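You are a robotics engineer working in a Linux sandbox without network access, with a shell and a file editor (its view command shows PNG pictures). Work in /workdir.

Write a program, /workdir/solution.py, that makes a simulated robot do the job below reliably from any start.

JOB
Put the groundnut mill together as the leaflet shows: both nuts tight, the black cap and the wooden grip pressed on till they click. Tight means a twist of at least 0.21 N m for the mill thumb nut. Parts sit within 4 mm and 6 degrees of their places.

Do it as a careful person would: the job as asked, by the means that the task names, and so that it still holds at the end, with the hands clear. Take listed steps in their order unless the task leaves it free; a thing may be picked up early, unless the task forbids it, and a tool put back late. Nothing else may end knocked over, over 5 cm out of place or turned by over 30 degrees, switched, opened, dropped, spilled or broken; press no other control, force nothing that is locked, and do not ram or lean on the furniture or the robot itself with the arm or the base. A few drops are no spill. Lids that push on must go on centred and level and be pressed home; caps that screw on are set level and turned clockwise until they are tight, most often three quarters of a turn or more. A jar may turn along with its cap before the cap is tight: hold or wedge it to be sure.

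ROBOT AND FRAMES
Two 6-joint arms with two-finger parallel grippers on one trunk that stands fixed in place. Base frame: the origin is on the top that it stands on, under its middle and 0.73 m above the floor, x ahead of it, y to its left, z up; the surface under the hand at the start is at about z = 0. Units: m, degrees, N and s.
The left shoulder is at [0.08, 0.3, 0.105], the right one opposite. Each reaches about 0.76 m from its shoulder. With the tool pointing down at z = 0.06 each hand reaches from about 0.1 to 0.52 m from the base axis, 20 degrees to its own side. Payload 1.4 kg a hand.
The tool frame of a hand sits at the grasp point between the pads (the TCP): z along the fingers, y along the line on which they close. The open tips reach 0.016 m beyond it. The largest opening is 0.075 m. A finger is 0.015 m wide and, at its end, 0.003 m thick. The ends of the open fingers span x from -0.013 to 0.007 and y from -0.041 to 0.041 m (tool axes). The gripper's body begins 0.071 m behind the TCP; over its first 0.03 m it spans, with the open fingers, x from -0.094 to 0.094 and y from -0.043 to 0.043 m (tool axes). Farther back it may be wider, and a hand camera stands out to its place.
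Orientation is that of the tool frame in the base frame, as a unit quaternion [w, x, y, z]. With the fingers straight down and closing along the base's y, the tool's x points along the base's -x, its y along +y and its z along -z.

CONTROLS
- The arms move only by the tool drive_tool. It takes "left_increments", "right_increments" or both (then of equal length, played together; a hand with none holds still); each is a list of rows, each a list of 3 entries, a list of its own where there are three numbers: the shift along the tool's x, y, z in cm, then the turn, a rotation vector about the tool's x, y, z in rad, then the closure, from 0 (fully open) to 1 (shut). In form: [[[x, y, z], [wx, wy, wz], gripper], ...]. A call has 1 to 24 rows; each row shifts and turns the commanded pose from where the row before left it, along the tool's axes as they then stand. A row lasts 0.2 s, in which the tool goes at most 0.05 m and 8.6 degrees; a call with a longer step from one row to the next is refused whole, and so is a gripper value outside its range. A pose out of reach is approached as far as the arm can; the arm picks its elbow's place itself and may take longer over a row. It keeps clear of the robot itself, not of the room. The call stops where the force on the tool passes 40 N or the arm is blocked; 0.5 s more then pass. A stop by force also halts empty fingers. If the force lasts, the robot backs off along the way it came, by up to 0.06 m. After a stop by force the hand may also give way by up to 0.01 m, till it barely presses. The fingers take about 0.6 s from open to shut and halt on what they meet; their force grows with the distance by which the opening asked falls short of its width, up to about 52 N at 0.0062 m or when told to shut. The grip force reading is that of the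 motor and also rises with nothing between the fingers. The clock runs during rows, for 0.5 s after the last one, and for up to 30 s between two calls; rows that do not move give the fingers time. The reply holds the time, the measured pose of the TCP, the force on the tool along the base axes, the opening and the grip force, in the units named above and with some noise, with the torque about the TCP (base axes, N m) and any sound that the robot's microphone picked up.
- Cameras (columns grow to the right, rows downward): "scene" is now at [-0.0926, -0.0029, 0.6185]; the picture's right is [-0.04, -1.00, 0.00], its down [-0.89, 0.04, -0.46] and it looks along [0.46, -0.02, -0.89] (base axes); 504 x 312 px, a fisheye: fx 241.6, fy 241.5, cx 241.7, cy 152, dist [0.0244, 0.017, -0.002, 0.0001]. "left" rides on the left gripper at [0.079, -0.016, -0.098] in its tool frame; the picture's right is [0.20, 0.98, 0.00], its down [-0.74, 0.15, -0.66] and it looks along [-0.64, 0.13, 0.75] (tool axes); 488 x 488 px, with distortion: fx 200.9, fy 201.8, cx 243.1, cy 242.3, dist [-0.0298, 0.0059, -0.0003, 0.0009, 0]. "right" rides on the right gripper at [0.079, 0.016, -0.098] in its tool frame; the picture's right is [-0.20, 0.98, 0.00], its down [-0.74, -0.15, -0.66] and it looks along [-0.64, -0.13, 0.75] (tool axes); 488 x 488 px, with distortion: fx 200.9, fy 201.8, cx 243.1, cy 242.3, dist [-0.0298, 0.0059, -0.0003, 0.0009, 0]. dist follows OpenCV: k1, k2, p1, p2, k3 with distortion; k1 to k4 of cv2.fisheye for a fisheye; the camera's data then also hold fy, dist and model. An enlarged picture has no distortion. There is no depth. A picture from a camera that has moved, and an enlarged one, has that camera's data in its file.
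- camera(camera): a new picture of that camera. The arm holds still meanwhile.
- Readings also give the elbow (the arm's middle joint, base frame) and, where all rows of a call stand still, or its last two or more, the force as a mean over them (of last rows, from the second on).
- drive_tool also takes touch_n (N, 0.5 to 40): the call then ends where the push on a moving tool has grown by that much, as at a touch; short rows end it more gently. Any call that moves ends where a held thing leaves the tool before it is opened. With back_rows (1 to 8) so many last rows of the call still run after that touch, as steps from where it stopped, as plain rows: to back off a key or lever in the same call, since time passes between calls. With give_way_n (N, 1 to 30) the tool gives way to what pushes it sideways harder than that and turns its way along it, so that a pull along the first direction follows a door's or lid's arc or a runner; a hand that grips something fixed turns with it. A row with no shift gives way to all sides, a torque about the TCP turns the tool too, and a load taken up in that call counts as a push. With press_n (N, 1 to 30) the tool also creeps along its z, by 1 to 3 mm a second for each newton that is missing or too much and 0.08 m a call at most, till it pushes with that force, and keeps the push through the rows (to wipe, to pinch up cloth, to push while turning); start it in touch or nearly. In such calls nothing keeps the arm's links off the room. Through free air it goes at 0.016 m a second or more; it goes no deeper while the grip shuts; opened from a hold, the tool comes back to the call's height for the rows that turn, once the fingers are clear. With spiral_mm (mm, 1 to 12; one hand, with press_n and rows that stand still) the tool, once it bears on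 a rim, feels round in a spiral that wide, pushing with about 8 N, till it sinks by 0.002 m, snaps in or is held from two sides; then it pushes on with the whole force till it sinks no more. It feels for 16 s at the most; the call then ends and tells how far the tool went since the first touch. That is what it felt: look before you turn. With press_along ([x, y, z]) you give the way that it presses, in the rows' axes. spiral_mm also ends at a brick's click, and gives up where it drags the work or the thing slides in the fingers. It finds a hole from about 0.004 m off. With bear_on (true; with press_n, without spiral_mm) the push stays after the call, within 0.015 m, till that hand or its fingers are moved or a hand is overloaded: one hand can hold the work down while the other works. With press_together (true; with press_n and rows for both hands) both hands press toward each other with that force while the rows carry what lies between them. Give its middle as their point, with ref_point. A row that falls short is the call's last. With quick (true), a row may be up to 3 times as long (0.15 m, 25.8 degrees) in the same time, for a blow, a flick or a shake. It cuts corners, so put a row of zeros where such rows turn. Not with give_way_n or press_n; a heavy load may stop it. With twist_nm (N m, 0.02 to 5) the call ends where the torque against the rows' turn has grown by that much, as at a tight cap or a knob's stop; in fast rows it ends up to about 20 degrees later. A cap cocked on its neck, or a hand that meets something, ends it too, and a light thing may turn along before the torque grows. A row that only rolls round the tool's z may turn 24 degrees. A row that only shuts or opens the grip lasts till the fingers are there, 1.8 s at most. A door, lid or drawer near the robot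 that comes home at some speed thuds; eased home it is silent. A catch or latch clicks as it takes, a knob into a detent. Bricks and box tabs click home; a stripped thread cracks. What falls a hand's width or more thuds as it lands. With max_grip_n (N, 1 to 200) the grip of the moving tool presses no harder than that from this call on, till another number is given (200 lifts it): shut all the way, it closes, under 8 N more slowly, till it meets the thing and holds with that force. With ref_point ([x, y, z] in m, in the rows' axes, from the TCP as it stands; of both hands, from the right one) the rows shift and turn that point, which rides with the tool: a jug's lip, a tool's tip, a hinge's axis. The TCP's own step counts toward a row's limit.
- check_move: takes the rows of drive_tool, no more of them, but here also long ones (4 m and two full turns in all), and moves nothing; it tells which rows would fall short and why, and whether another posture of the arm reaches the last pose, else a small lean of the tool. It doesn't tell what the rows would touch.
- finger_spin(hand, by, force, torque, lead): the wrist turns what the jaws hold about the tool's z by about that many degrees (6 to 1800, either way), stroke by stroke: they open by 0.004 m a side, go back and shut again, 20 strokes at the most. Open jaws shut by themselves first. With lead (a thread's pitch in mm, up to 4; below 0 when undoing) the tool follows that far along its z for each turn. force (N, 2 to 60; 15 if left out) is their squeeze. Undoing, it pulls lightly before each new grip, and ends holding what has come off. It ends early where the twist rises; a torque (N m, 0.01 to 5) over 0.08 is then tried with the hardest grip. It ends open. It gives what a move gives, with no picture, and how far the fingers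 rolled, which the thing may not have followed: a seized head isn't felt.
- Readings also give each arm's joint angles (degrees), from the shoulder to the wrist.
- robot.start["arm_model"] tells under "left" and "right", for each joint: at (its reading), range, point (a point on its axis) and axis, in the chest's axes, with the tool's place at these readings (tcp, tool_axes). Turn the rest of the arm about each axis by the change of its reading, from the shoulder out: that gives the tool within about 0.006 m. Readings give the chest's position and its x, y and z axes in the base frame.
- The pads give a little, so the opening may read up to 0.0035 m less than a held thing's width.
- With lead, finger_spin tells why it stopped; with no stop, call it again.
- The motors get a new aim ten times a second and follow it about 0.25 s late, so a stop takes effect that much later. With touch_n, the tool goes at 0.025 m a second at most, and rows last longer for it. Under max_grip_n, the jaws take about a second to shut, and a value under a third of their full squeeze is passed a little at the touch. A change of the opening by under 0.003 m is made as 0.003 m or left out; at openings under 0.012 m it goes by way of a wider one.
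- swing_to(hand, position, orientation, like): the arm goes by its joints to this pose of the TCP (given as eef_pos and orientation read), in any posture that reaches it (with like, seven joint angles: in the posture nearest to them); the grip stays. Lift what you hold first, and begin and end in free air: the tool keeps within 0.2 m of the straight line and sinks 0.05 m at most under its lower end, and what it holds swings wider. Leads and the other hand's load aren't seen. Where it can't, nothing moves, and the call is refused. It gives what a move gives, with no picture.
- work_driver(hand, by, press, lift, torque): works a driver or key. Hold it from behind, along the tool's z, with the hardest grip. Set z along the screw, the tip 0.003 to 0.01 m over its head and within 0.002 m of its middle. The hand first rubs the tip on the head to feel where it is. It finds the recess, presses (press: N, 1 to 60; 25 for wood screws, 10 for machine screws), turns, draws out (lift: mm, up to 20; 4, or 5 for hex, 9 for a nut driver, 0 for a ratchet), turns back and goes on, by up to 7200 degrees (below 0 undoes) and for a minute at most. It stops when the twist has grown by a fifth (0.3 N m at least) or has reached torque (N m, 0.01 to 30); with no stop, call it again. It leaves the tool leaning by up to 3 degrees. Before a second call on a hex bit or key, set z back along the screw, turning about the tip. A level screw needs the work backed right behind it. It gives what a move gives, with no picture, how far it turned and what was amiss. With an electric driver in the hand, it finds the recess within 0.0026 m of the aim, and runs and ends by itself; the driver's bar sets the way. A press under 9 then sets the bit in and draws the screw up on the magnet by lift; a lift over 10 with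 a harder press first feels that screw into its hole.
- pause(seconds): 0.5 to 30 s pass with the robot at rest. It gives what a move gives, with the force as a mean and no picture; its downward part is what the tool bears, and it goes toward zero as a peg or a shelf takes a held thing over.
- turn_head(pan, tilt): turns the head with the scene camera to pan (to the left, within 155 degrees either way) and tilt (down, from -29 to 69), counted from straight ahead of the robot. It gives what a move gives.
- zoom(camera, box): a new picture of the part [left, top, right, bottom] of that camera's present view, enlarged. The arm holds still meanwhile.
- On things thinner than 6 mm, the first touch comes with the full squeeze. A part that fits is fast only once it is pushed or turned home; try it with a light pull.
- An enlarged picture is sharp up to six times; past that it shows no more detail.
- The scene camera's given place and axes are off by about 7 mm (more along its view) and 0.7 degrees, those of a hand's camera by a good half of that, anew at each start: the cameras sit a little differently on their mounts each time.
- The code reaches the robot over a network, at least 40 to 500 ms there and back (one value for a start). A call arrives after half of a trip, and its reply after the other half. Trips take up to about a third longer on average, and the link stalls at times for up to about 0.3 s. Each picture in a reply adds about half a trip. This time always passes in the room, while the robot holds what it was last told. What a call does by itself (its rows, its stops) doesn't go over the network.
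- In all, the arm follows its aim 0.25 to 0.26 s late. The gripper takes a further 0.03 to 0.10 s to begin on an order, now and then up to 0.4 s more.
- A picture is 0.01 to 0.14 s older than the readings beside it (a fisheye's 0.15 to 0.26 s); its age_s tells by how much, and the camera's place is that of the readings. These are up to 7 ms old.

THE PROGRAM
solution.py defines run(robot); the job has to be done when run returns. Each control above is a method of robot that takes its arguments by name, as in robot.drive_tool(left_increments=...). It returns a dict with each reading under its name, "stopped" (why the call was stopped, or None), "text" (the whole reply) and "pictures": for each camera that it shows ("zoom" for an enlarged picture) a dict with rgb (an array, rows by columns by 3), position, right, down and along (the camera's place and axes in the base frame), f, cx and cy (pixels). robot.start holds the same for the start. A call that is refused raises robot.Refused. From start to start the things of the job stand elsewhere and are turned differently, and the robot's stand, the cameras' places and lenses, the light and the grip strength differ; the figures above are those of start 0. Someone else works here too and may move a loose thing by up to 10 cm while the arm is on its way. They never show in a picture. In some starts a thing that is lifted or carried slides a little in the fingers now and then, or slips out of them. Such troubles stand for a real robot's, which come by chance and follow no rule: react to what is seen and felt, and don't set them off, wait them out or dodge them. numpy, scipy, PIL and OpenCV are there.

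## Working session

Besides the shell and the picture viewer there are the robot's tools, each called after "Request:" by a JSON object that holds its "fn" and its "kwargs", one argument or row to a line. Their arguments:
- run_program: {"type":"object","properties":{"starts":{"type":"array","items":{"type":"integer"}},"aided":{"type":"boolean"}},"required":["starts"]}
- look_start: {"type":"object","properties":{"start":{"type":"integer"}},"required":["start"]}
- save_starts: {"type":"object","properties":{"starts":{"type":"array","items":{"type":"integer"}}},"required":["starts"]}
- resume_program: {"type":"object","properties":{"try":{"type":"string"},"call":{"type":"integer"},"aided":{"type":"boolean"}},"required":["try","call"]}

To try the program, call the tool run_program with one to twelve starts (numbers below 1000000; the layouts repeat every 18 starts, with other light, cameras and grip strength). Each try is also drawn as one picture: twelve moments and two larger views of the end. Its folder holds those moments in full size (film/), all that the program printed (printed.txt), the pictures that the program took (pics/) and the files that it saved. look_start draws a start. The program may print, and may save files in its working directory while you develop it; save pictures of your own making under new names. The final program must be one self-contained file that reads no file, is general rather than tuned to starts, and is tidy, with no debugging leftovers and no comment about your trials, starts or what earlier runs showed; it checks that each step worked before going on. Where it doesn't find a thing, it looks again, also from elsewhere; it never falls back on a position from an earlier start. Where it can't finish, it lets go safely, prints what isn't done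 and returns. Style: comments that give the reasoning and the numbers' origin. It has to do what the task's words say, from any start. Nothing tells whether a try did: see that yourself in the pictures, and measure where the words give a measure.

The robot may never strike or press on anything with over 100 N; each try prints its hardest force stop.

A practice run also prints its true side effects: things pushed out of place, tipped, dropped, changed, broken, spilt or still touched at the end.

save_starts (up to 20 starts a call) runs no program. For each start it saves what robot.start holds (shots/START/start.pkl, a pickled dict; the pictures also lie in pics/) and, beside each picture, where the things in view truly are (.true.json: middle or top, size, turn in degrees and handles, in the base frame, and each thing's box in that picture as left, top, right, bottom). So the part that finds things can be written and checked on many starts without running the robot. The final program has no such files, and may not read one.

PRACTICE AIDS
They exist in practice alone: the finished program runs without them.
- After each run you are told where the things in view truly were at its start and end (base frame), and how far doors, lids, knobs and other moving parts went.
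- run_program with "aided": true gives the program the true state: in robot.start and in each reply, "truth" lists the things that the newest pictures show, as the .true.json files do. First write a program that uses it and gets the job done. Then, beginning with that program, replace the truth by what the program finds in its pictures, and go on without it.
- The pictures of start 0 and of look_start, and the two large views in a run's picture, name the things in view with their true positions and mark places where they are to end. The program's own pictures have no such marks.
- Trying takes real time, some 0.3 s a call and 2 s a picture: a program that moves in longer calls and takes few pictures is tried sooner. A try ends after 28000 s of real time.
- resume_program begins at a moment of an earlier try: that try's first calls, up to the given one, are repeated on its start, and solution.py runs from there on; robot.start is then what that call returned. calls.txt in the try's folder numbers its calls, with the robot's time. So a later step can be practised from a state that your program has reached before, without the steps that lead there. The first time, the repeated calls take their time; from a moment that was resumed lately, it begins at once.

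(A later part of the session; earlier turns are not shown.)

```bash
cd /workdir/dev; cat pa_handle.py
```

```text
# ----------------------------------------------------------------------------
# Taking a part up, and putting it on its peg or on the table.
# ----------------------------------------------------------------------------
class Fitter(Planner):
    def take_hold(self, part, move):
        """Brings the hand to a part in stages, each aimed by a picture, and closes it."""
        arm, grasp = move.arm, move.grasp
        self.bring_out(arm, part)
        part.T = move.source
        way = approach(part.name, grasp, part.T)
        self.travel(arm, shifted(part.T @ grasp.start, 1.3 * way), grasp.gap)
        self.sight(arm, part, rough=True)
        arm.settle(shifted(part.T @ grasp.start, 0.75 * way), within=2 * MM)
        self.sight(arm, part)
        if part.is_low:
            self.feel_table(arm, part.T @ grasp.start)
        stopped = arm.line(shifted(part.T @ grasp.start, 2 * MM * UP), touch_n=25)
        if stopped:
            raise Trouble(f"the fingers did not get to the {part.name}: {stopped}")
        self.sight(arm, part)
        arm.settle(part.T @ grasp.start, within=1 * MM)
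        # Closing centres it and sets it square to the pads.
        T = inverse(arm.tool) @ part.T @ grasp.start @ inverse(grasp.tool)
        T[1, 3] -= carry(T, grasp.point)[1]
        if part.name != "hopper":
            T = turned_about(T, swing(T[:3, 2], T[:3, 2] * [1, 0, 1]), carry(T, grasp.point))
        hold = Hold(arm, part, grasp, T)
        arm.set_gap(0)
        for attempt in range(3):
            if arm.opening > grasp.width + 1 * MM:  # it has jammed askew; each new bite turns it further
                arm.set_gap(arm.opening + 5 * MM)
                arm.set_gap(0)
        if hold.empty:
            self.forget(part)
            raise Trouble(f"the fingers closed to {arm.opening / MM:.0f} mm on the {part.name}")
        self.hold = hold

    def feel_table(self, arm, goal):
        """A small part on its side shows its distance badly, so the fingertips go on down
        beside it until they meet the table. By then the arm has bent by some 2 mm."""
        def lowest(tool):
            return (hand_centres(tool[None], arm.opening)[0, :, 2] - HAND[:, 3]).min()
        if not arm.line(shifted(goal, -(lowest(goal) + 0.02) * UP), 0.025, touch_n=10) or lowest(arm.tool) > 0.014:
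            raise Trouble("the fingertips do not find the table")
        arm.is_at(shifted(arm.tool, -(lowest(arm.tool) + 2 * MM) * UP))

    def take(self, part, move):
        try:
            self.take_hold(part, move)
        except Trouble:
            self.mishaps.append((move.arm, move.source @ move.grasp.start))
            raise
        short = 0.058
        for _ in range(3):  # it is lifted on by as much as it has slid down in the fingers
            stopped = move.arm.withdraw(short * UP)
            self.see_hold()
            if stopped:
                raise Trouble(f"the {part.name} could not be lifted: {stopped}")
            short = move.source[2, 3] + 0.058 - self.hold.pose[2, 3]
            if short < 0.012 or part.name != "spindle":
                return

    def sight(self, arm, part, rough=False):
        """Corrects the arm's readings, and the part's turn, by how the hand's camera sees
        the part. The spindle is too slim for that; its holder serves instead."""
        mark = self.named("holder")[0] if part.name == "spindle" and part.T[2, 2] > 0.9 else part
        if part in self.fitted:  # the mill tells the hand's tilt far better than one small part
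            self.get_bearings(arm)
        kind, reach = mark.kind, 0.032 if rough else 0.008  # in a new posture a hand is up to 25 mm off
        view = arm.look(around(np.vstack([carry(p.T, p.kind.corners) for p in (mark, part)]), reach))
        lean = 1.0 if kind.size > 0.025 else 0.5 if rough else 0.2  # a small part shows too little of its tilt
        rise = 0.1 if part.is_low else 0.4
        spread, guess, found = (reach * np.array([0.4, 0.4, rise]), np.array([lean, lean, 4]) * DEG), arm.tool, []
        for lean_by, yaw in [(0, 0), (-3, 0), (3, 0)] + [(0, a) for a in (-10, 10) if kind.period or mark.T[2, 2] < 0.9]:
            arm.is_at(turned_about(guess, lean_by * DEG * guess[:3, 1], mark.middle))
            view.eye = arm.tool @ arm.mount
            T, support = locate(view, kind.solids, turned_about(mark.T, yaw * DEG * UP, mark.middle),
                                self.scene(mark) + [arm.hand()], spread, reach, wide=rough)
            found.append((support - 0.05 * bool(found), T, arm.tool))
            if support > 0.55:
                break
        support, T, tool = max(found, key=lambda f: f[0])
        if support < (0.35 if rough else 0.3):
            arm.is_at(guess)
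            self.forget(*{mark, part})
            raise Trouble(f"the {mark.name} is not where it was")
        # The part rests level, so a tilt in the picture is the hand's.
        tilt, middle = swing(T[:3, :3] @ mark.T[2, :3], UP), carry(T, kind.middle)
        arm.is_at(shifted(turned_about(tool, tilt, middle), mark.middle - middle))
        arm.learn(6 * MM, 4 * DEG)
        if kind.period or mark.T[2, 2] < 0.9:
            mark.T = turned_about(mark.T, UP * turn_of(T @ inverse(mark.T))[2], mark.middle)
        view.eye = arm.tool @ arm.mount
        if mark is not part:
            self.see_lean([view], part, [arm.hand()])
        elif part in self.loose and not part.doubted and (support < 0.6 or any(p.kind is kind for p in self.lost)):
            self.reconsider(view, part, self.scene(part) + [arm.hand()], support)

    def reconsider(self, view, part, others, support):
        """Tries the other ways in which a part might lie; from afar its ends look much alike."""
        kind, colours, part.doubted = part.kind, Colours(view), True
        starts = [T for rest in rests_of(part.name)[part.name == "spindle":]
                  for _, T in search(view, colours, kind, rest, part.middle - 0.015, part.middle + 0.015, others)[:1]]
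        starts.append(turned_about(part.T, np.pi * UP, part.middle))
        spread = np.array([4, 4, 0.7]) * MM, np.array([0.5, 0.5, 5]) * DEG
        T, better = max((locate(view, kind.solids, T, others, spread, 6 * MM) for T in starts), key=lambda f: f[1])
        turned = min(length(turn_of(alias @ inverse(part.T))) for alias in alike(kind, T))
        if better > max(support + 0.08, 0.5) and turned > 8 * DEG:
            part.T = shifted(T, -carry(T, kind.skin)[:, 2].min() * UP)
            raise Trouble(f"the {part.name} lies otherwise than it seemed")

    def see_lean(self, views, spindle, others, upright_at=None):
        """Measures how the spindle leans in its bore, in the mill by up to 3 degrees.
        Its hexagon, whose turn is not known, is left out."""
        others, mouth = others + self.scene(spindle) + [(spindle.kind.solids[2:], spindle.T)], np.array([0, 0, 0.015])
        starts = [spindle.T]
        if upright_at is not None:
            starts += [turned_about(upright_at, np.multiply(by, DEG), carry(upright_at, mouth))
                       for by in ((1.7, 0, 0), (-1.7, 0, 0), (0, 1.7, 0), (0, -1.7, 0))]
        spread = 0.3 * MM, [(0.8 + 0.7 * (len(views) > 1)) * DEG] * 2 + [1e-3]
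        spindle.T = max((fit(views, spindle.kind.solids[:2], start, others, spread, upright_at, 3 * MM, mouth)
                         for start in starts), key=lambda f: f[1])[0]

    def see_hold(self, views=None):
        """Measures how the part sits in the fingers."""
        hold = self.hold
        arm, kind = hold.arm, hold.part.kind
        if hold.empty:
            raise Trouble(f"the {kind.name} has slipped out of the fingers")
        views = [copy.copy(view) for view in views or [arm.look(around(carry(hold.pose, kind.corners), 6 * MM))]]
        for view in views:  # all this goes on in the tool's axes
            view.eye = inverse(arm.tool) @ view.eye
        others = [(solids, inverse(arm.tool) @ T) for solids, T in [arm.hand()] + self.scene()]
        if kind.name == "spindle":
            self.see_slide(views, others)
        T, pivot = hold.T, hold.grasp.point
        spread = (np.array([1.5, 0.7, 1.5]) * MM, np.array([2, 3, 2]) * DEG)
        seen, support, _ = fit(views, kind.solids, T, others, spread, hold.gripped, 2.5 * MM, pivot)
        if support < 0.45:  # it has slid between the pads or, unless its peg holds it upright, turned on them
            turns = [(0, a, 0) for a in (0, -6, 6, -12, 12, -20, 20, -30, 30)]
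            turns += [a * T[:3, :3] @ unit(np.cross(pivot, UP)) for a in (-16, -8, 8, 16) if kind.name == "hopper"]
            starts = sorted((slide_to_edges(views[0], kind.solids, turned_about(T, np.multiply(by, DEG), hold.point(pivot)),
                                            others, 0.012) for by in turns[:1 if hold.threaded else None]),
                            key=lambda start: -start[1])
            spread = (np.array([8, 1, 8]) * MM, spread[1] if hold.threaded else np.array([5, 20, 5]) * DEG)
            best = support + 0.08
            for start, _ in starts[:3]:
                other, match, _ = fit(views, kind.solids, start, others, spread, T, 3 * MM, pivot)
                # Its weight and its peg shift it up or down; a fit that has gone far sideways has gone astray.
                aside = length((arm.tool[:3, :3] @ (carry(other, pivot) - carry(T, pivot)))[:2])
                worth = match - 0.02 * max(aside / MM - 4, 0)
                if worth > best:
                    seen, support, best = other, match, worth
        if not kind.period:  # a round part's spin does not show
            seen = pose(seen[:3, 3], turn(swing(T[:3, 2], seen[:3, 2])) @ T[:3, :3])
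        hold.T, slid = seen, inverse(hold.gripped) @ seen
        if support > 0.45 and (length(carry(slid, pivot) - pivot) > 2.5 * MM or length(turn_of(slid)) > 5 * DEG):
            hold.gripped = seen

    def see_slide(self, views, others):
        """The spindle's flanks look the same however far it has slid, so its edges are counted
        for each slide. The true one stands out by 10 points or more, a chance one by 2."""
        hold = self.hold
        slides = [pose((0, 0, -by * MM)) for by in (0, *range(-12, 60, 2))]
        counts = [sum(np.sum(edge_strengths(view, hold.part.kind.solids, hold.T @ slide, others) - 0.3) for view in views)
                  for slide in slides]
        slide = slides[np.argmax(counts)]
        if max(counts) > counts[0] + 6:
            hold.T, hold.gripped = hold.T @ slide, hold.gripped @ slide
            hold.grasp = copy.copy(hold.grasp)
            hold.grasp.point = carry(inverse(slide), hold.grasp.point)

    def put_down(self, target):
        """Sets the held part on the table. If it has swung far round in the fingers,
        the hand comes down as it took it, and the table swings it back."""
        hold, arm = self.hold, self.hold.arm
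        self.travel(arm, shifted(self.setting_down(target), 0.035 * UP))
        self.see_hold()
        arm.settle(shifted(self.setting_down(target), 0.02 * UP), within=3 * MM)
        arm.line(shifted(target @ self.hold.as_on_table().tool, -3 * MM * UP), 0.025, touch_n=20)
        arm.set_gap(hold.grasp.gap)
        hold.part.T, hold.part.reach, self.hold = target, 1.0, None
        hold.part.staged += 1
        arm.withdraw(approach(hold.part.name, hold.grasp, target))

    def set_aside(self, *wished):
        """Sets the held part down at the first of some poses that the hand can bring it to, or else on any free spot."""
        hold = self.hold
        space, grasps = self.space(hold.arm), [hold.as_on_table()]
        for T in list(wished) + self.free_spots(hold.part, wished[-1]):
            (merit,), (target,) = self.pick_merits(space, hold.arm, hold.part.name, T, grasps)
            if merit > -0.1:
                return self.put_down(target)
        raise Trouble(f"there is nowhere to put the {hold.part.name} down")

    def setting_down(self, target):
        """The tool's pose as the held part first touches the table on its way to a target."""
        tool = target @ self.hold.as_on_table().tool
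        return shifted(tool, -carry(tool @ self.hold.T, self.hold.part.kind.skin)[:, 2].min() * UP)

    # ---- putting on

    def see_peg(self, views, seat):
        """How far the top of the peg that takes a part is from where it should be. Seen in
        the same pictures as the part, it makes up for what the bearings are off as well."""
        others = [self.hold.arm.hand()] + self.load()
        if seat.name == "nut":
            stud = STAND[6 if seat.place[0, 3] > 0 else 4]
            others += [([s for s in STAND if s is not stud], self.stand)] + self.scene()[1:]
            return (fit(views, [stud], self.stand, others, (np.array([1.5, 1.5, 0.7]) * MM, 1e-3))[0] - self.stand)[:3, 3]
        if seat.name == "grip":
            crank, pin = self.fitted[CRANK], [PIN * MM, 0, 0.041]
            crank.T = max((fit(views, crank.kind.solids, start, self.scene(crank) + others,
                               (0.8 * MM, np.array([1, 1, 4]) * DEG), self.stand @ DROOPING, pivot=np.zeros(3))
                           for start in (crank.T, self.stand @ DROOPING)), key=lambda f: f[1])[0]
            return carry(crank.T, pin) - carry(self.stand @ SEATS[CRANK].place, pin)
        spindle = self.fitted[SPINDLE]
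        self.see_lean(views, spindle, others, upright(self.stand[:3, 3] + SEATS[SPINDLE].height * UP, yaw_of(spindle.T)))
        return carry(spindle.T, [0, 0, 0.187]) - self.stand[:3, 3] - TIP * MM * UP

    def observe(self, seat=None):
        """Tells where the held part is over the stand, or over the peg of a seat. Returns its pose."""
        arm = self.hold.arm
        views = [self.get_bearings(arm)]
        if seat or self.hold.part.name == "spindle":  # its tip hangs far below the pads
            views.append(self.second_eye(arm))
        self.see_hold(views)
        if seat:
            arm.is_at(shifted(arm.tool, -self.see_peg(views, seat)))
        return self.hold.pose

    def line_up(self, goal, mouths, peg):
        """Brings the held part to a pose, by eye, above all its points `mouths`.
        The arm scatters by most of a millimetre from one move to the next."""
        hold = self.hold
        for attempt in range(6):
            T = self.observe(peg)
            miss = np.linalg.norm((carry(goal, mouths) - carry(T, mouths)) * [1, 1, 0.5], axis=1).max()
            if miss < (1.3 + 0.2 * attempt + 0.2 * (len(mouths) - 1)) * MM and angle_between(T[:3, 2], UP) < 1.5 * DEG:
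                return
            hold.arm.settle(hold.tool_for(goal), hold.point(mouths.mean(0)))

    def pass_gate(self, goal, mouths, peg):
        """Starts the held part on a peg; `goal` is its pose as the two just meet. A nudge too
        short to build up a harmful force tries the way, and a picture tells whether it has sunk."""
        arm = self.hold.arm
        for x, y in ((0, 0), (0, 0), (1, 0), (-1, 0), (0, 1), (0, -1)):
            self.line_up(shifted(goal, np.array([2.5 * x, 2.5 * y, 3]) * MM), mouths, peg)
            point, down = self.hold.point(mouths.mean(0)), 0
            for depth in (11 * MM, 4 * MM):
                arm.nudge(point, -depth * UP, 3)
                down, sunk = down + depth, goal[2, 3] - self.observe(peg)[2, 3]
                if sunk > 3.5 * MM:
                    self.hold.threaded = True
                    return
                if sunk < 1 * MM:
                    break
            arm.nudge(point, down * UP, 2)
        raise Trouble(f"the {self.hold.part.name} does not go on")

    def start_on(self, move):
        """Takes the held part to the mill and through its gates."""
        hold, arm, seat = self.hold, move.arm, move.seat
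        self.bring_out(arm)
        self.travel(arm, hold.tool_for(move.at(seat.top + 15 * MM, move.twist)))
        for height, mouths in seat.gates:
            twist = move.twist if height == seat.top else 0.0
            if self.observe()[2, 3] - height > 0.025:
                arm.line(hold.tool_for(move.at(height + 6 * MM, twist)), touch_n=15)
            else:
                arm.settle(hold.tool_for(move.at(height + 4 * MM, twist)), hold.point(mouths.mean(0)))
            self.pass_gate(move.at(height, twist), mouths, seat if len(mouths) == 1 and height > 0.1 else None)

    def lower(self, goal, tries=4):
        """Lowers the held part along its peg. Returns whether it has got to the goal.
        Where it binds, it is lifted a little and straightened first."""
        hold = self.hold
        for attempt in range(tries):
            if attempt:
                hold.arm.line(hold.tool_for(shifted(goal, (short + 2 * MM) * UP)))
                self.observe()
            hold.arm.line(hold.tool_for(goal), 0.025, touch_n=12 + 4 * attempt)
            short = self.observe()[2, 3] - goal[2, 3]
            if short < 3.5 * MM:
                return True
        return False

    def let_go(self, move):
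        """Opens the hand and lifts it clear of the mill."""
        arm, seat, grasp, part = move.arm, move.seat, self.hold.grasp, self.hold.part
        roomy = self.space(arm).clearance(arm, arm.q[None], grasp.gap)[0] > 5 * MM
        arm.set_gap(grasp.gap if roomy else grasp.width + 10 * MM)
        part.fall = max(self.hold.pose[2, 3], seat.release) - seat.height
        part.T, self.hold = move.at(seat.height), None
        if part in self.loose:
            self.loose.remove(part)
            self.fitted.append(part)
        arm.withdraw(UP * max(seat.top + 0.012 - seat.height - part.fall, 0.02))

    def rise_of(self, arm, part, highest):
        """Measures how far above its seat a part has come to rest, up to `highest`. Returns None if it is
        not there: a part that is has a support of 0.35 or more, and the bare mill gives about 0.2."""
        self.vantage(arm, 0.02)
        view = self.get_bearings(arm, also=[(part.kind.solids, shifted(part.T, highest * UP))])
        others = self.scene(part) + [arm.hand()]
        for look in range(2):
            fits = [fit([view], part.kind.solids, shifted(part.T, rise * UP), others, ([2 * MM, 2 * MM, 4 * MM], 1 * DEG),
                        reach=3 * MM, pivot=np.zeros(3)) for rise in np.arange(0, highest + 0.006, 0.006)]
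            # A part that was felt to go down has to show clearly that it has not.
            T, support, _ = max(fits, key=lambda f: f[1] + 0.1 * (f is fits[0]))
            if support > 0.29:
                return T[2, 3] - part.T[2, 3]
            view = self.second_eye(arm)
        return None

    def back_off(self):
        """Takes each hand into free air: straight up, or if it is empty and that is better, backwards."""
        for arm in (arm for arm in self.arms if not is_parked(arm) and self.stand is not None):
            load, space, paths = self.load_points(arm), self.space(arm), []
            if load is None and arm.gap == 0:
                arm.set_gap(arm.opening + 12 * MM)
            for way in [UP] + [-arm.tool[:3, 2]] * (load is None):
                path = arm.joints([shifted(arm.tool, far * way) for far in np.arange(0, 0.2, 0.01)])
                path = path[:max(np.argmin(np.r_[arm.linkage.slack(path), -1] > 0), 1)]
                room = space.clearance(arm, path, arm.opening, load)
                count = np.argmax(room > 0.012) + 1 if room.max() > 0.012 else len(path)
                paths.append((np.minimum(room[:count] - 0.004, 0).sum() + min(room.max(), 0.012), path[1:count]))
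            path = max(paths, key=lambda p: p[0])[1]
            if len(path):
                arm.follow(path)
        if self.hold:
            self.hold.threaded = False
```

```bash
cd /workdir/dev; cat p9_plan.py p6_arm.py
```

```text
# ----------------------------------------------------------------------------
# Choosing the arm and the grasp with which to move a part.
# ----------------------------------------------------------------------------
class Move:
    """A part goes from `source` to `target` (its poses, each spun about its own axis to
    suit the grasp): onto its seat, which it enters turned by `twist`, or onto the table."""

    def __init__(self, merit, arm, grasp, source, target, twist=0.0, seat=None):
        self.merit, self.arm, self.grasp = merit, arm, grasp
        self.source, self.target, self.twist, self.seat = source, target, twist, seat

    def at(self, height, twist=0.0):
        """The part's pose over its target."""
        return shifted(self.target @ upright((0, 0, 0), twist), (height - self.target[2, 3]) * UP)


def approach(name, grasp, T):
    """The offset from which the hand goes straight to its grasp on a part at T."""
    tool = T @ grasp.tool
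    if name == "spindle" and T[2, 2] > 0.9:
        return -0.045 * tool[:3, 2]
    if name == "hopper":
        return 0.045 * T[:3, :3] @ grasp.up
    near = carry(T, KINDS[name].skin)
    near = near[np.linalg.norm((near - tool[:3, 3])[:, :2], axis=1) < 0.03]
    return UP * (near[:, 2].max() - tool[2, 3] + 0.035)


ENOUGH = 0.08  # the least merit with which a move is tried


def best_pair(picks, puts, grasps):
    """The grasp that serves best at both ends of a move, and its merit (None if none serves)."""
    both = np.minimum(picks, puts)
    merits = np.where(both > ENOUGH, both - [g.cost for g in grasps], -np.inf)
    i = int(np.argmax(merits + 0.2 * (picks + puts)))
    return i, merits[i] if both[i] > ENOUGH else None


class Planner(Table):
    def __init__(self, robot):
        super().__init__(robot)
        self.mishaps = []  # (arm, tool pose) wherever taking or seating a part has failed

    def wary(self, arm, tools, merits):
        """Marks down the merits of tool poses close to those that have failed; three failures rule one out."""
        for failed, T in self.mishaps:
            near = ((np.linalg.norm(tools[..., :3, 3] - T[:3, 3], axis=-1) < 0.02)
                    & (np.sum(tools[..., :3, :3] * T[:3, :3], (-2, -1)) > 1 + 2 * np.cos(14 * DEG)))
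            merits = np.where(near & (failed is arm), 0.6 * np.minimum(merits, 0.3), merits)
        return merits

    def pick_merits(self, space, arm, name, T, grasps):
        """For each grasp, how well the arm can take the part from T, and in which spin."""
        spun, lying = alike(KINDS[name], T), T[2, 2] < 0.9 and name != "hopper"
        tools = spun[None] @ np.array([g.start for g in grasps])[:, None]
        ways = np.zeros(tools.shape[:2] + (4, 3))
        for i, grasp in enumerate(grasps):
            way = T[:3, :3].T @ approach(name, grasp, T)
            ways[i] = np.array([0, 0.6, 1.3, 0])[:, None] * (T[:3, :3] @ way if lying else (spun[:, :3, :3] @ way)[:, None])
        ways[..., 3, 2] = 0.058
        tools = np.repeat(tools[:, :, None], 4, 2)
        tools[..., :3, 3] += ways
        merits = space.merit(arm, tools, [g.gap for g in grasps]).min(2)
        # Of equally good ways, the one with the wrist straightest; the closing line level.
        q = np.nan_to_num(arm.joints(tools[:, :, 0]))
        merits = merits - 0.1 * np.abs(q[..., 5]) - lying * np.abs(tools[:, :, 0, 2, 1]) * (merits > 0) * merits
        merits = self.wary(arm, tools[:, :, 0], merits)
        return merits.max(1), spun[merits.argmax(1)]

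    def seat_merits(self, space, arm, seat, grasps):
        """For each grasp, how well the arm can bring it to its seat,
        in which spin, and with which twist."""
        spun = alike(KINDS[seat.name], self.stand @ seat.place)
        heights = np.linspace(seat.top + 12 * MM, seat.release + 4 * MM, 4) - seat.height
        twists, astray = np.zeros(1), np.zeros(len(spun))
        if seat.name == "bridge":  # above the studs it is free to turn on the spindle
            twists = np.array([0, -15, 15, -30, 30]) * DEG
        if seat.name == "crank":  # it goes on in any of the hexagon's six ways, and is turned to its place later
            hexagon_yaw = yaw_of(self.fitted[SPINDLE].T) if len(self.fitted) > SPINDLE else 0.0
            astray = wrap(hexagon_yaw - yaw_of(spun[0]) + np.arange(6) * 60 * DEG)
            spun = np.array([spun[0] @ upright((0, 0, 0), a) for a in astray])
        kept = (1, 0.7, 0, 0)  # the twist is taken out on the way from the spindle's tip to the studs
        ways = np.array([[[shifted(T @ upright((0, 0, 0), twist * share), z * UP) for z, share in zip(heights, kept)]
                          for twist in twists] for T in spun])
        paths = ways @ np.array([g.tool for g in grasps])[:, None, None, None]
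        roll = np.nan_to_num(arm.joints(paths[..., -1, :, :]))[..., 5]
        merits = space.merit(arm, paths, [g.width + 8 * MM for g in grasps]).min(-1)
        merits -= 0.1 * np.abs(roll) + 0.2 * np.abs(twists) + 0.15 * np.abs(astray)[:, None]
        merits = self.wary(arm, paths[..., 0, :, :], merits)
        spin, twist = np.divmod(merits.reshape(len(grasps), -1).argmax(1), len(twists))
        return merits.max((1, 2)), spun[spin], twists[twist]

    def space_at(self, arm, part, step):
        """The free space as it will be when the given step begins."""
        earlier = SEATS[len(self.fitted):step]
        return self.space(arm, [part] + [p for seat in earlier for p in self.named(seat.name)],
                          [Part(seat.name, self.stand @ seat.place) for seat in earlier])

    def seat_ways(self, part, step):
        """For each arm: the space at that step, the grasps with which it can seat the part, and how."""
        # With a hand nearer level, the camera would not see the peg. The grip leaves no choice.
        grasps, ways = np.array([g for g in grasps_for(part) if g.tool[2, 2] < -0.5 or part.name == "grip"]), []
        for arm in self.arms:
            space = self.space_at(arm, part, step)
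            merits, targets, twists = self.seat_merits(space, arm, SEATS[step], grasps)
            able = merits > ENOUGH
            if able.any():
                ways.append((arm, space, grasps[able], merits[able], targets[able], twists[able]))
        return ways

    def direct_move(self, part, T, step, ways):
        """The best way to take a part from T straight to its seat, or None."""
        moves = []
        for arm, space, grasps, puts, targets, twists in ways:
            picks, sources = self.pick_merits(space, arm, part.name, T, grasps)
            i, merit = best_pair(picks, puts, grasps)
            if merit is not None:
                moves.append(Move(merit, arm, grasps[i], sources[i], targets[i], twists[i], SEATS[step]))
        return max(moves, key=lambda move: move.merit, default=None)

    def free_spots(self, part, rest):
        """Poses on clear table in the head's sight, those in easy reach of both arms first."""
        spots = grid((0.14, -0.28), (0.5, min(self.left_edge - 0.08, 0.4)), 0.03)
        things = np.vstack([carry(self.stand, STAND_SKIN), self.clutter]
                           + [carry(p.T, p.kind.skin) for p in self.loose if p is not part])
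        room = cKDTree(things * [1, 1, 0]).query(spots)[0] - np.linalg.norm(
            (carry(rest, part.kind.corners) - carry(rest, part.kind.middle))[:, :2], axis=1).max() * (
            {"crank": 0.6, "bridge": 0.6, "spindle": 0.3}.get(part.name, 1))
        eye = self.head.eye[:3, 3]
        seen = np.isinf(first_hit(self.scene(part), eye, unit(spots - eye)))
        worth = np.minimum(room, 0.05) - 0.1 * np.linalg.norm(spots - [0.3, 0, 0], axis=1)
        chosen = []
        for spot in spots[np.argsort(-worth)][((room > 0.012) & seen)[np.argsort(-worth)]]:
            if all(length(spot - other) > 0.05 for other in chosen):
                chosen.append(spot)
        period = part.kind.period if rest[2, 2] ** 2 > 0.9 else 2 * np.pi
        rest, tree = shifted(rest, -carry(rest, part.kind.middle) * [1, 1, 0]), cKDTree(things * [1, 1, 0])
        poses = [upright(spot, yaw) @ rest for spot in chosen for yaw in np.arange(0, period + 1e-6, 30 * DEG)]
        return [T for T in poses if tree.query(carry(T, part.kind.skin) * [1, 1, 0])[0].min() > 0.012]

    def staging_move(self, part, step, ways):
        """The best way to set a part down where it can go on to its seat from, or None."""
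        grasps, starts, best = np.array(grasps_for(part)), [], None
        for arm in self.arms:
            space = self.space(arm, [part])
            picks, sources = self.pick_merits(space, arm, part.name, part.T, grasps)
            able = np.argsort(-picks + [g.cost for g in grasps])[:min(np.sum(picks > ENOUGH), 40)]
            if len(able):
                starts.append((arm, space, grasps[able], picks[able], sources[able]))
        # A toppled part may have to be turned on its side first, or round on it.
        rests = rests_of(part.name)[part.name == "spindle":1 + part.toppled]
        for tried, T in enumerate(T for rest in rests for T in self.free_spots(part, rest)):
            if not starts or best and best.merit > 0.9 - 0.01 * tried:
                break
            onward = self.direct_move(part, T, step, ways)
            for arm, space, some, picks, sources in starts * bool(onward):
                puts, targets = self.pick_merits(space, arm, part.name, T, [g.as_held(inverse(g.tool)) for g in some])
                i, merit = best_pair(picks, puts, some)
                if merit is not None:
                    merit = min(merit, onward.merit) + 0.2 * (merit + onward.merit)
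                    if best is None or merit > best.merit:
                        best = Move(merit, arm, some[i], sources[i], targets[i])
        return best

    def choose_move(self, part, step):
        ways = self.seat_ways(part, step)
        direct = self.direct_move(part, part.T, step, ways)
        if direct and (direct.merit > 0.3 or part.staged):
            return direct
        staging = part.staged < 6 and self.staging_move(part, step, ways)
        if staging and (direct is None or staging.merit > direct.merit + 0.35):
            return staging
        if direct is None:
            self.daring = min(self.daring + 0.15, 0.3)
            raise Trouble(f"no arm can bring the {part.name} from where it lies")
        return direct

    def best_pick(self, part, step):
        """The best way to take hold of a part where it is, when the given step begins."""
        grasps, moves = grasps_for(part), []
        for arm in self.arms:
            picks, sources = self.pick_merits(self.space_at(arm, part, step), arm, part.name, part.T, grasps)
            i = best_pair(picks, picks, grasps)[0]
            moves.append(Move(picks[i], arm, grasps[i], sources[i], sources[i]))
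        return max(moves, key=lambda move: move.merit)

    def early_move(self):
        """A part that the growing mill would put out of reach, and a move that fetches it now (else None)."""
        for step in range(len(self.fitted) + 1, len(SEATS)):
            for part in self.named(SEATS[step].name):
                part.reach = part.reach or self.best_pick(part, step).merit
                if part.reach < 0.25 and self.best_pick(part, 0).merit > max(part.reach, ENOUGH) + 0.05:
                    move = self.staging_move(part, step, self.seat_ways(part, step))
                    if move:
                        return part, move
        return None


# ----------------------------------------------------------------------------
# Driving an arm accurately in spite of its soft, sticky joints.
# ----------------------------------------------------------------------------
WIDEST = 0.075


class Trouble(Exception):
    """A step did not work out; the message says what was seen or felt."""


class Arm:
    """Poses given to and got from an Arm are true ones. Pictures supply what the motors'
    readings lack: the joints' `offsets`, and for the rest a turn (`bias`) and a shift (`drift`)."""

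    # A joint follows only once its aim is this far beyond it (measured in small steps).
    PLAY = np.array([0.05, 0.1, 0.1, 0.75, 0.6, 0.7]) * DEG
    SAG = np.array([0.4, 1, 1, 2, 1.2, 1.2]) * DEG  # in free air no joint trails its aim by more
    STIFFNESS = np.array([200, 240, 190, 11, 11, 10])  # N m a radian, measured while pressing

    def __init__(self, robot, side, sounds):
        self.robot, self.side, self.sounds = robot, side, sounds
        self.linkage = Linkage(robot.start["arm_model"][side], np.array(robot.start["chest position"]))
        self.offsets, self.bias, self.drift, self.sightings = np.zeros(6), np.eye(4), np.zeros(3), []
        self.read(robot.start)
        self.aim, self.gap = self.q.copy(), WIDEST
        self.lean = np.zeros(6)  # how much of its play each joint has taken up, -1 to 1
        self.lens = View(robot.start["pictures"][side])
        self.given_mount = inverse(self.linkage.tool(self.q)) @ self.lens.eye
        self.mount = self.given_mount
        self.at_mill = None  # the tool's true pose and the joints when the mill was last seen

    def read(self, reply):
        w, x, y, z = reply[self.side + "_orientation"]
        self.q = self.linkage.joints(pose(reply[self.side + "_eef_pos"], Rotation.from_quat([x, y, z, w]).as_matrix()))
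        self.opening = reply[self.side + "_opening"]
        self.listen(reply)

    def listen(self, reply):
        heard = reply["text"].partition("heard:")[2].partition("\n")[0]
        self.sounds += heard.replace(",", " ").split()

    @property
    def tool(self):
        return self.tools(self.q)

    def tools(self, q):
        T = self.linkage.tool(q + self.offsets) @ self.bias
        T[..., :3, 3] += self.drift
        return T

    def joints(self, T):
        T = np.array(T)
        T[..., :3, 3] -= self.drift
        return self.linkage.joints(T @ inverse(self.bias)) - self.offsets

    def is_at(self, T, q=None):
        """Takes note that the tool truly is at T, with the joints as they are or at q."""
        reading = self.linkage.tool((self.q if q is None else q) + self.offsets)
        self.bias, self.drift = pose(axes=reading[:3, :3].T @ T[:3, :3]), T[:3, 3] - reading[:3, 3]

    def learn(self, shift, angle):
        """Keeps the tool's present pose as a sighting, good to a shift and an angle, and fits
        the joints' offsets to all sightings. That carries what was seen over to other postures."""
        T = self.tool
        self.sightings = [s for s in self.sightings if np.abs(s[0] - self.q).max() > 6 * DEG]
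        self.sightings.append((self.q, T, np.repeat([shift, angle], 3)))
        q, seen, errors = (np.array(column) for column in zip(*self.sightings))
        # Big joints are found up to a degree off, the wrist's up to 6; the arm's foot some millimetres.
        likely = np.r_[np.array([0.7, 0.7, 0.7, 3, 3, 4]) * DEG, [6 * MM] * 3]

        def misses(x):
            tools = self.linkage.tool(q + x[:6])
            turns = Rotation.from_matrix(seen[:, :3, :3] @ tools[:, :3, :3].transpose(0, 2, 1)).as_rotvec()
            return np.r_[(np.c_[(seen - tools)[:, :3, 3] - x[6:], turns] / errors).ravel(), x / likely]
        self.offsets = least_squares(misses, np.r_[self.offsets, 0, 0, 0], x_scale=likely, loss="soft_l1").x[:6]
        self.is_at(T)

    def hand(self):
        """The hand as an entry of a scene: it hides things from its camera."""
        return hand_solids(self.opening), self.tool

    def look(self, points):
        """An enlarged picture of the given points from the hand's camera."""
        self.lens.eye = self.tool @ self.mount
        reply = self.robot.zoom(camera=self.side, box=self.lens.box_around(points))
        view = View(reply["pictures"]["zoom"])
        self.listen(reply)
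        # The wrist creeps on after a move; the picture tells where it has got to.
        self.q = self.linkage.joints(view.eye @ inverse(self.given_mount))
        view.eye = self.tool @ self.mount
        return view

    def find_mount(self):
        """Places the camera on the hand by the two open fingertips, which must
        show dark against a plain ground. Their corners lie at `tips`."""
        tips = np.array([[6.5, side * (self.opening / MM / 2 + 1.3), 15.5] for side in (-1, 1)]) * MM
        view = self.look(carry(self.tool, np.vstack([tips + [0, side * 0.022, 0] for side in (-1, 1)])))
        view.eye = self.given_mount
        grey = view.rgb.mean(2)
        dark = np.argwhere(grey < 0.55 * np.median(grey))[:, ::-1]
        seen = []
        for pixel in view.project(tips):
            near = dark[np.linalg.norm(dark - pixel, axis=1) < 0.1 * view.focal[0]]
            if len(near) < 50:
                raise Trouble(f"the {self.side} fingertips do not show")
            seen.append(near[near[:, 1] < near[:, 1].min() + 4].mean(0))
        offset = least_squares(lambda by: (view.project(tips + by * MM) - seen).ravel(), np.zeros(3)).x
        self.mount = shifted(self.given_mount, -offset * MM)

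    def send(self, aims, gap=None, **how):
        """Plays joint aims as rows of drive_tool. A change of the fingers' gap comes
        first, in a row of its own. Returns why it stopped, or None."""
        gap = self.gap if gap is None else float(np.clip(gap, 0, WIDEST))
        rows, last = [], self.aim
        for aim in [self.aim] * (gap != self.gap) + list(aims):
            whole = inverse(self.linkage.tool(last)) @ self.linkage.tool(aim)
            # A row may go 50 mm and 8.6 degrees at most.
            count = int(max(length(whole[:3, 3]) / 0.044, length(turn_of(whole)) / (7.5 * DEG))) + 1
            between = np.linspace(last, aim, count + 1)
            for a, b in zip(between, between[1:]):
                step = inverse(self.linkage.tool(a)) @ self.linkage.tool(b)
                rows.append((b, [(step[:3, 3] * 100).tolist(), turn_of(step).tolist(), 1 - gap / WIDEST]))
            last = aim
        for first in range(0, len(rows), 24):
            some, sag = rows[first:first + 24], self.aim - self.q
            reply = self.robot.drive_tool(**{self.side + "_increments": [row for _, row in some]}, **how)
            self.read(reply)
            self.gap = gap
            for aim, _ in some:
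                self.lean = np.clip(self.lean + (aim - self.aim) / self.PLAY / 2, -1, 1)
                self.aim = aim
            if reply["stopped"] or "commanded pose is now the measured" in reply["text"]:
                self.aim, self.lean = self.q.copy(), np.zeros(6)
                return (reply["stopped"] or "it fell short").partition(";")[0]
            if "out of reach" in reply["text"]:
                self.aim = self.q + sag
                return "it was out of reach"
        return None

    @property
    def sag(self):
        """How far the joints' load holds them back from their aims."""
        return self.aim - self.q - self.lean * self.PLAY

    def follow(self, path, gap=None, sag=None, **how):
        """Takes the joints along a path, aiming ahead of each by its sag and its play."""
        sag = self.sag if sag is None else sag
        aims, lean = [], self.lean
        for before, q in zip([self.q, *path], path):
            # The play is crossed gradually, or the readings' scatter would make it hunt.
            lean = np.clip(lean + (q - before) / (0.3 * DEG), -1, 1)
            aims.append(q + sag + lean * self.PLAY)
        stopped = self.send(aims + aims[-1:], gap, **how)
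        if not stopped:
            self.lean = lean
        return stopped

    def through(self, poses, **how):
        path = self.joints(poses)
        if np.min(self.linkage.slack(path)) < -1 * DEG:
            raise Trouble("a move would leave the arm's reach")
        return self.follow(path, **how)

    def line(self, goal, speed=0.05, **how):
        """Moves the tool straight to a pose, at `speed` in m/s."""
        start = self.tool
        far = max(length(goal[:3, 3] - start[:3, 3]), 0.15 * length(turn_of(inverse(start) @ goal)))
        count = int(far / (0.2 * speed)) + 1
        return self.through([blend(start, goal, (n + 1) / count) for n in range(count)], **how)

    def withdraw(self, by):
        """Shifts the tool straight by a vector, as far as the arm reaches."""
        path = self.joints([shifted(self.tool, share * by) for share in np.linspace(0, 1, int(length(by) / 0.01) + 2)[1:]])
        path = path[:np.argmin(np.r_[self.linkage.slack(path), -1] > 0)]
        return self.follow(path) if len(path) else None

    def slopes(self, point):
        """How a point of the tool (tool axes) moves with each joint, 3 x 6."""
        return np.array([carry(T, point) - carry(self.tool, point) for T in self.tools(self.q + np.eye(6) * 1e-4)]).T / 1e-4

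    def nudge(self, point, by, rows=1, force=0.0, **how):
        """Shifts a point of the tool by the three big joints alone. They have hardly any play, so
        this is the exact way to go a few millimetres. `force` (N) is added to the point's downward
        push: each joint is aimed ahead by as much as its share will bend it, or the soft wrist
        would turn the push aside."""
        slopes = self.slopes(point)
        step = np.r_[np.linalg.solve(slopes[:, :3], by), 0, 0, 0] - force * slopes[2] / self.STIFFNESS
        aims = [np.clip(self.aim + step * min(n / rows, 1), self.linkage.low, self.linkage.high) for n in range(1, rows + 2)]
        return self.send(aims, **how)

    def settle(self, goal, point=(0, 0, 0), within=0.9 * MM):
        """Brings the tool to a pose, above all its `point` (tool axes)."""
        for attempt in range(4):
            miss = carry(goal, point) - carry(self.tool, point)
            if attempt < 2 and (length(turn_of(inverse(goal) @ self.tool)) > 0.9 * DEG or length(miss) > 5 * MM):
                stopped = self.line(goal)
            elif length(miss) > within:
                stopped = self.nudge(point, miss * (1 if length(miss) > 2 * MM else 0.7))
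            else:
                return
            if stopped:
                raise Trouble(f"the {self.side} hand was stopped: {stopped}")

    def set_gap(self, gap, **how):
        return self.send([], gap, **how)
```

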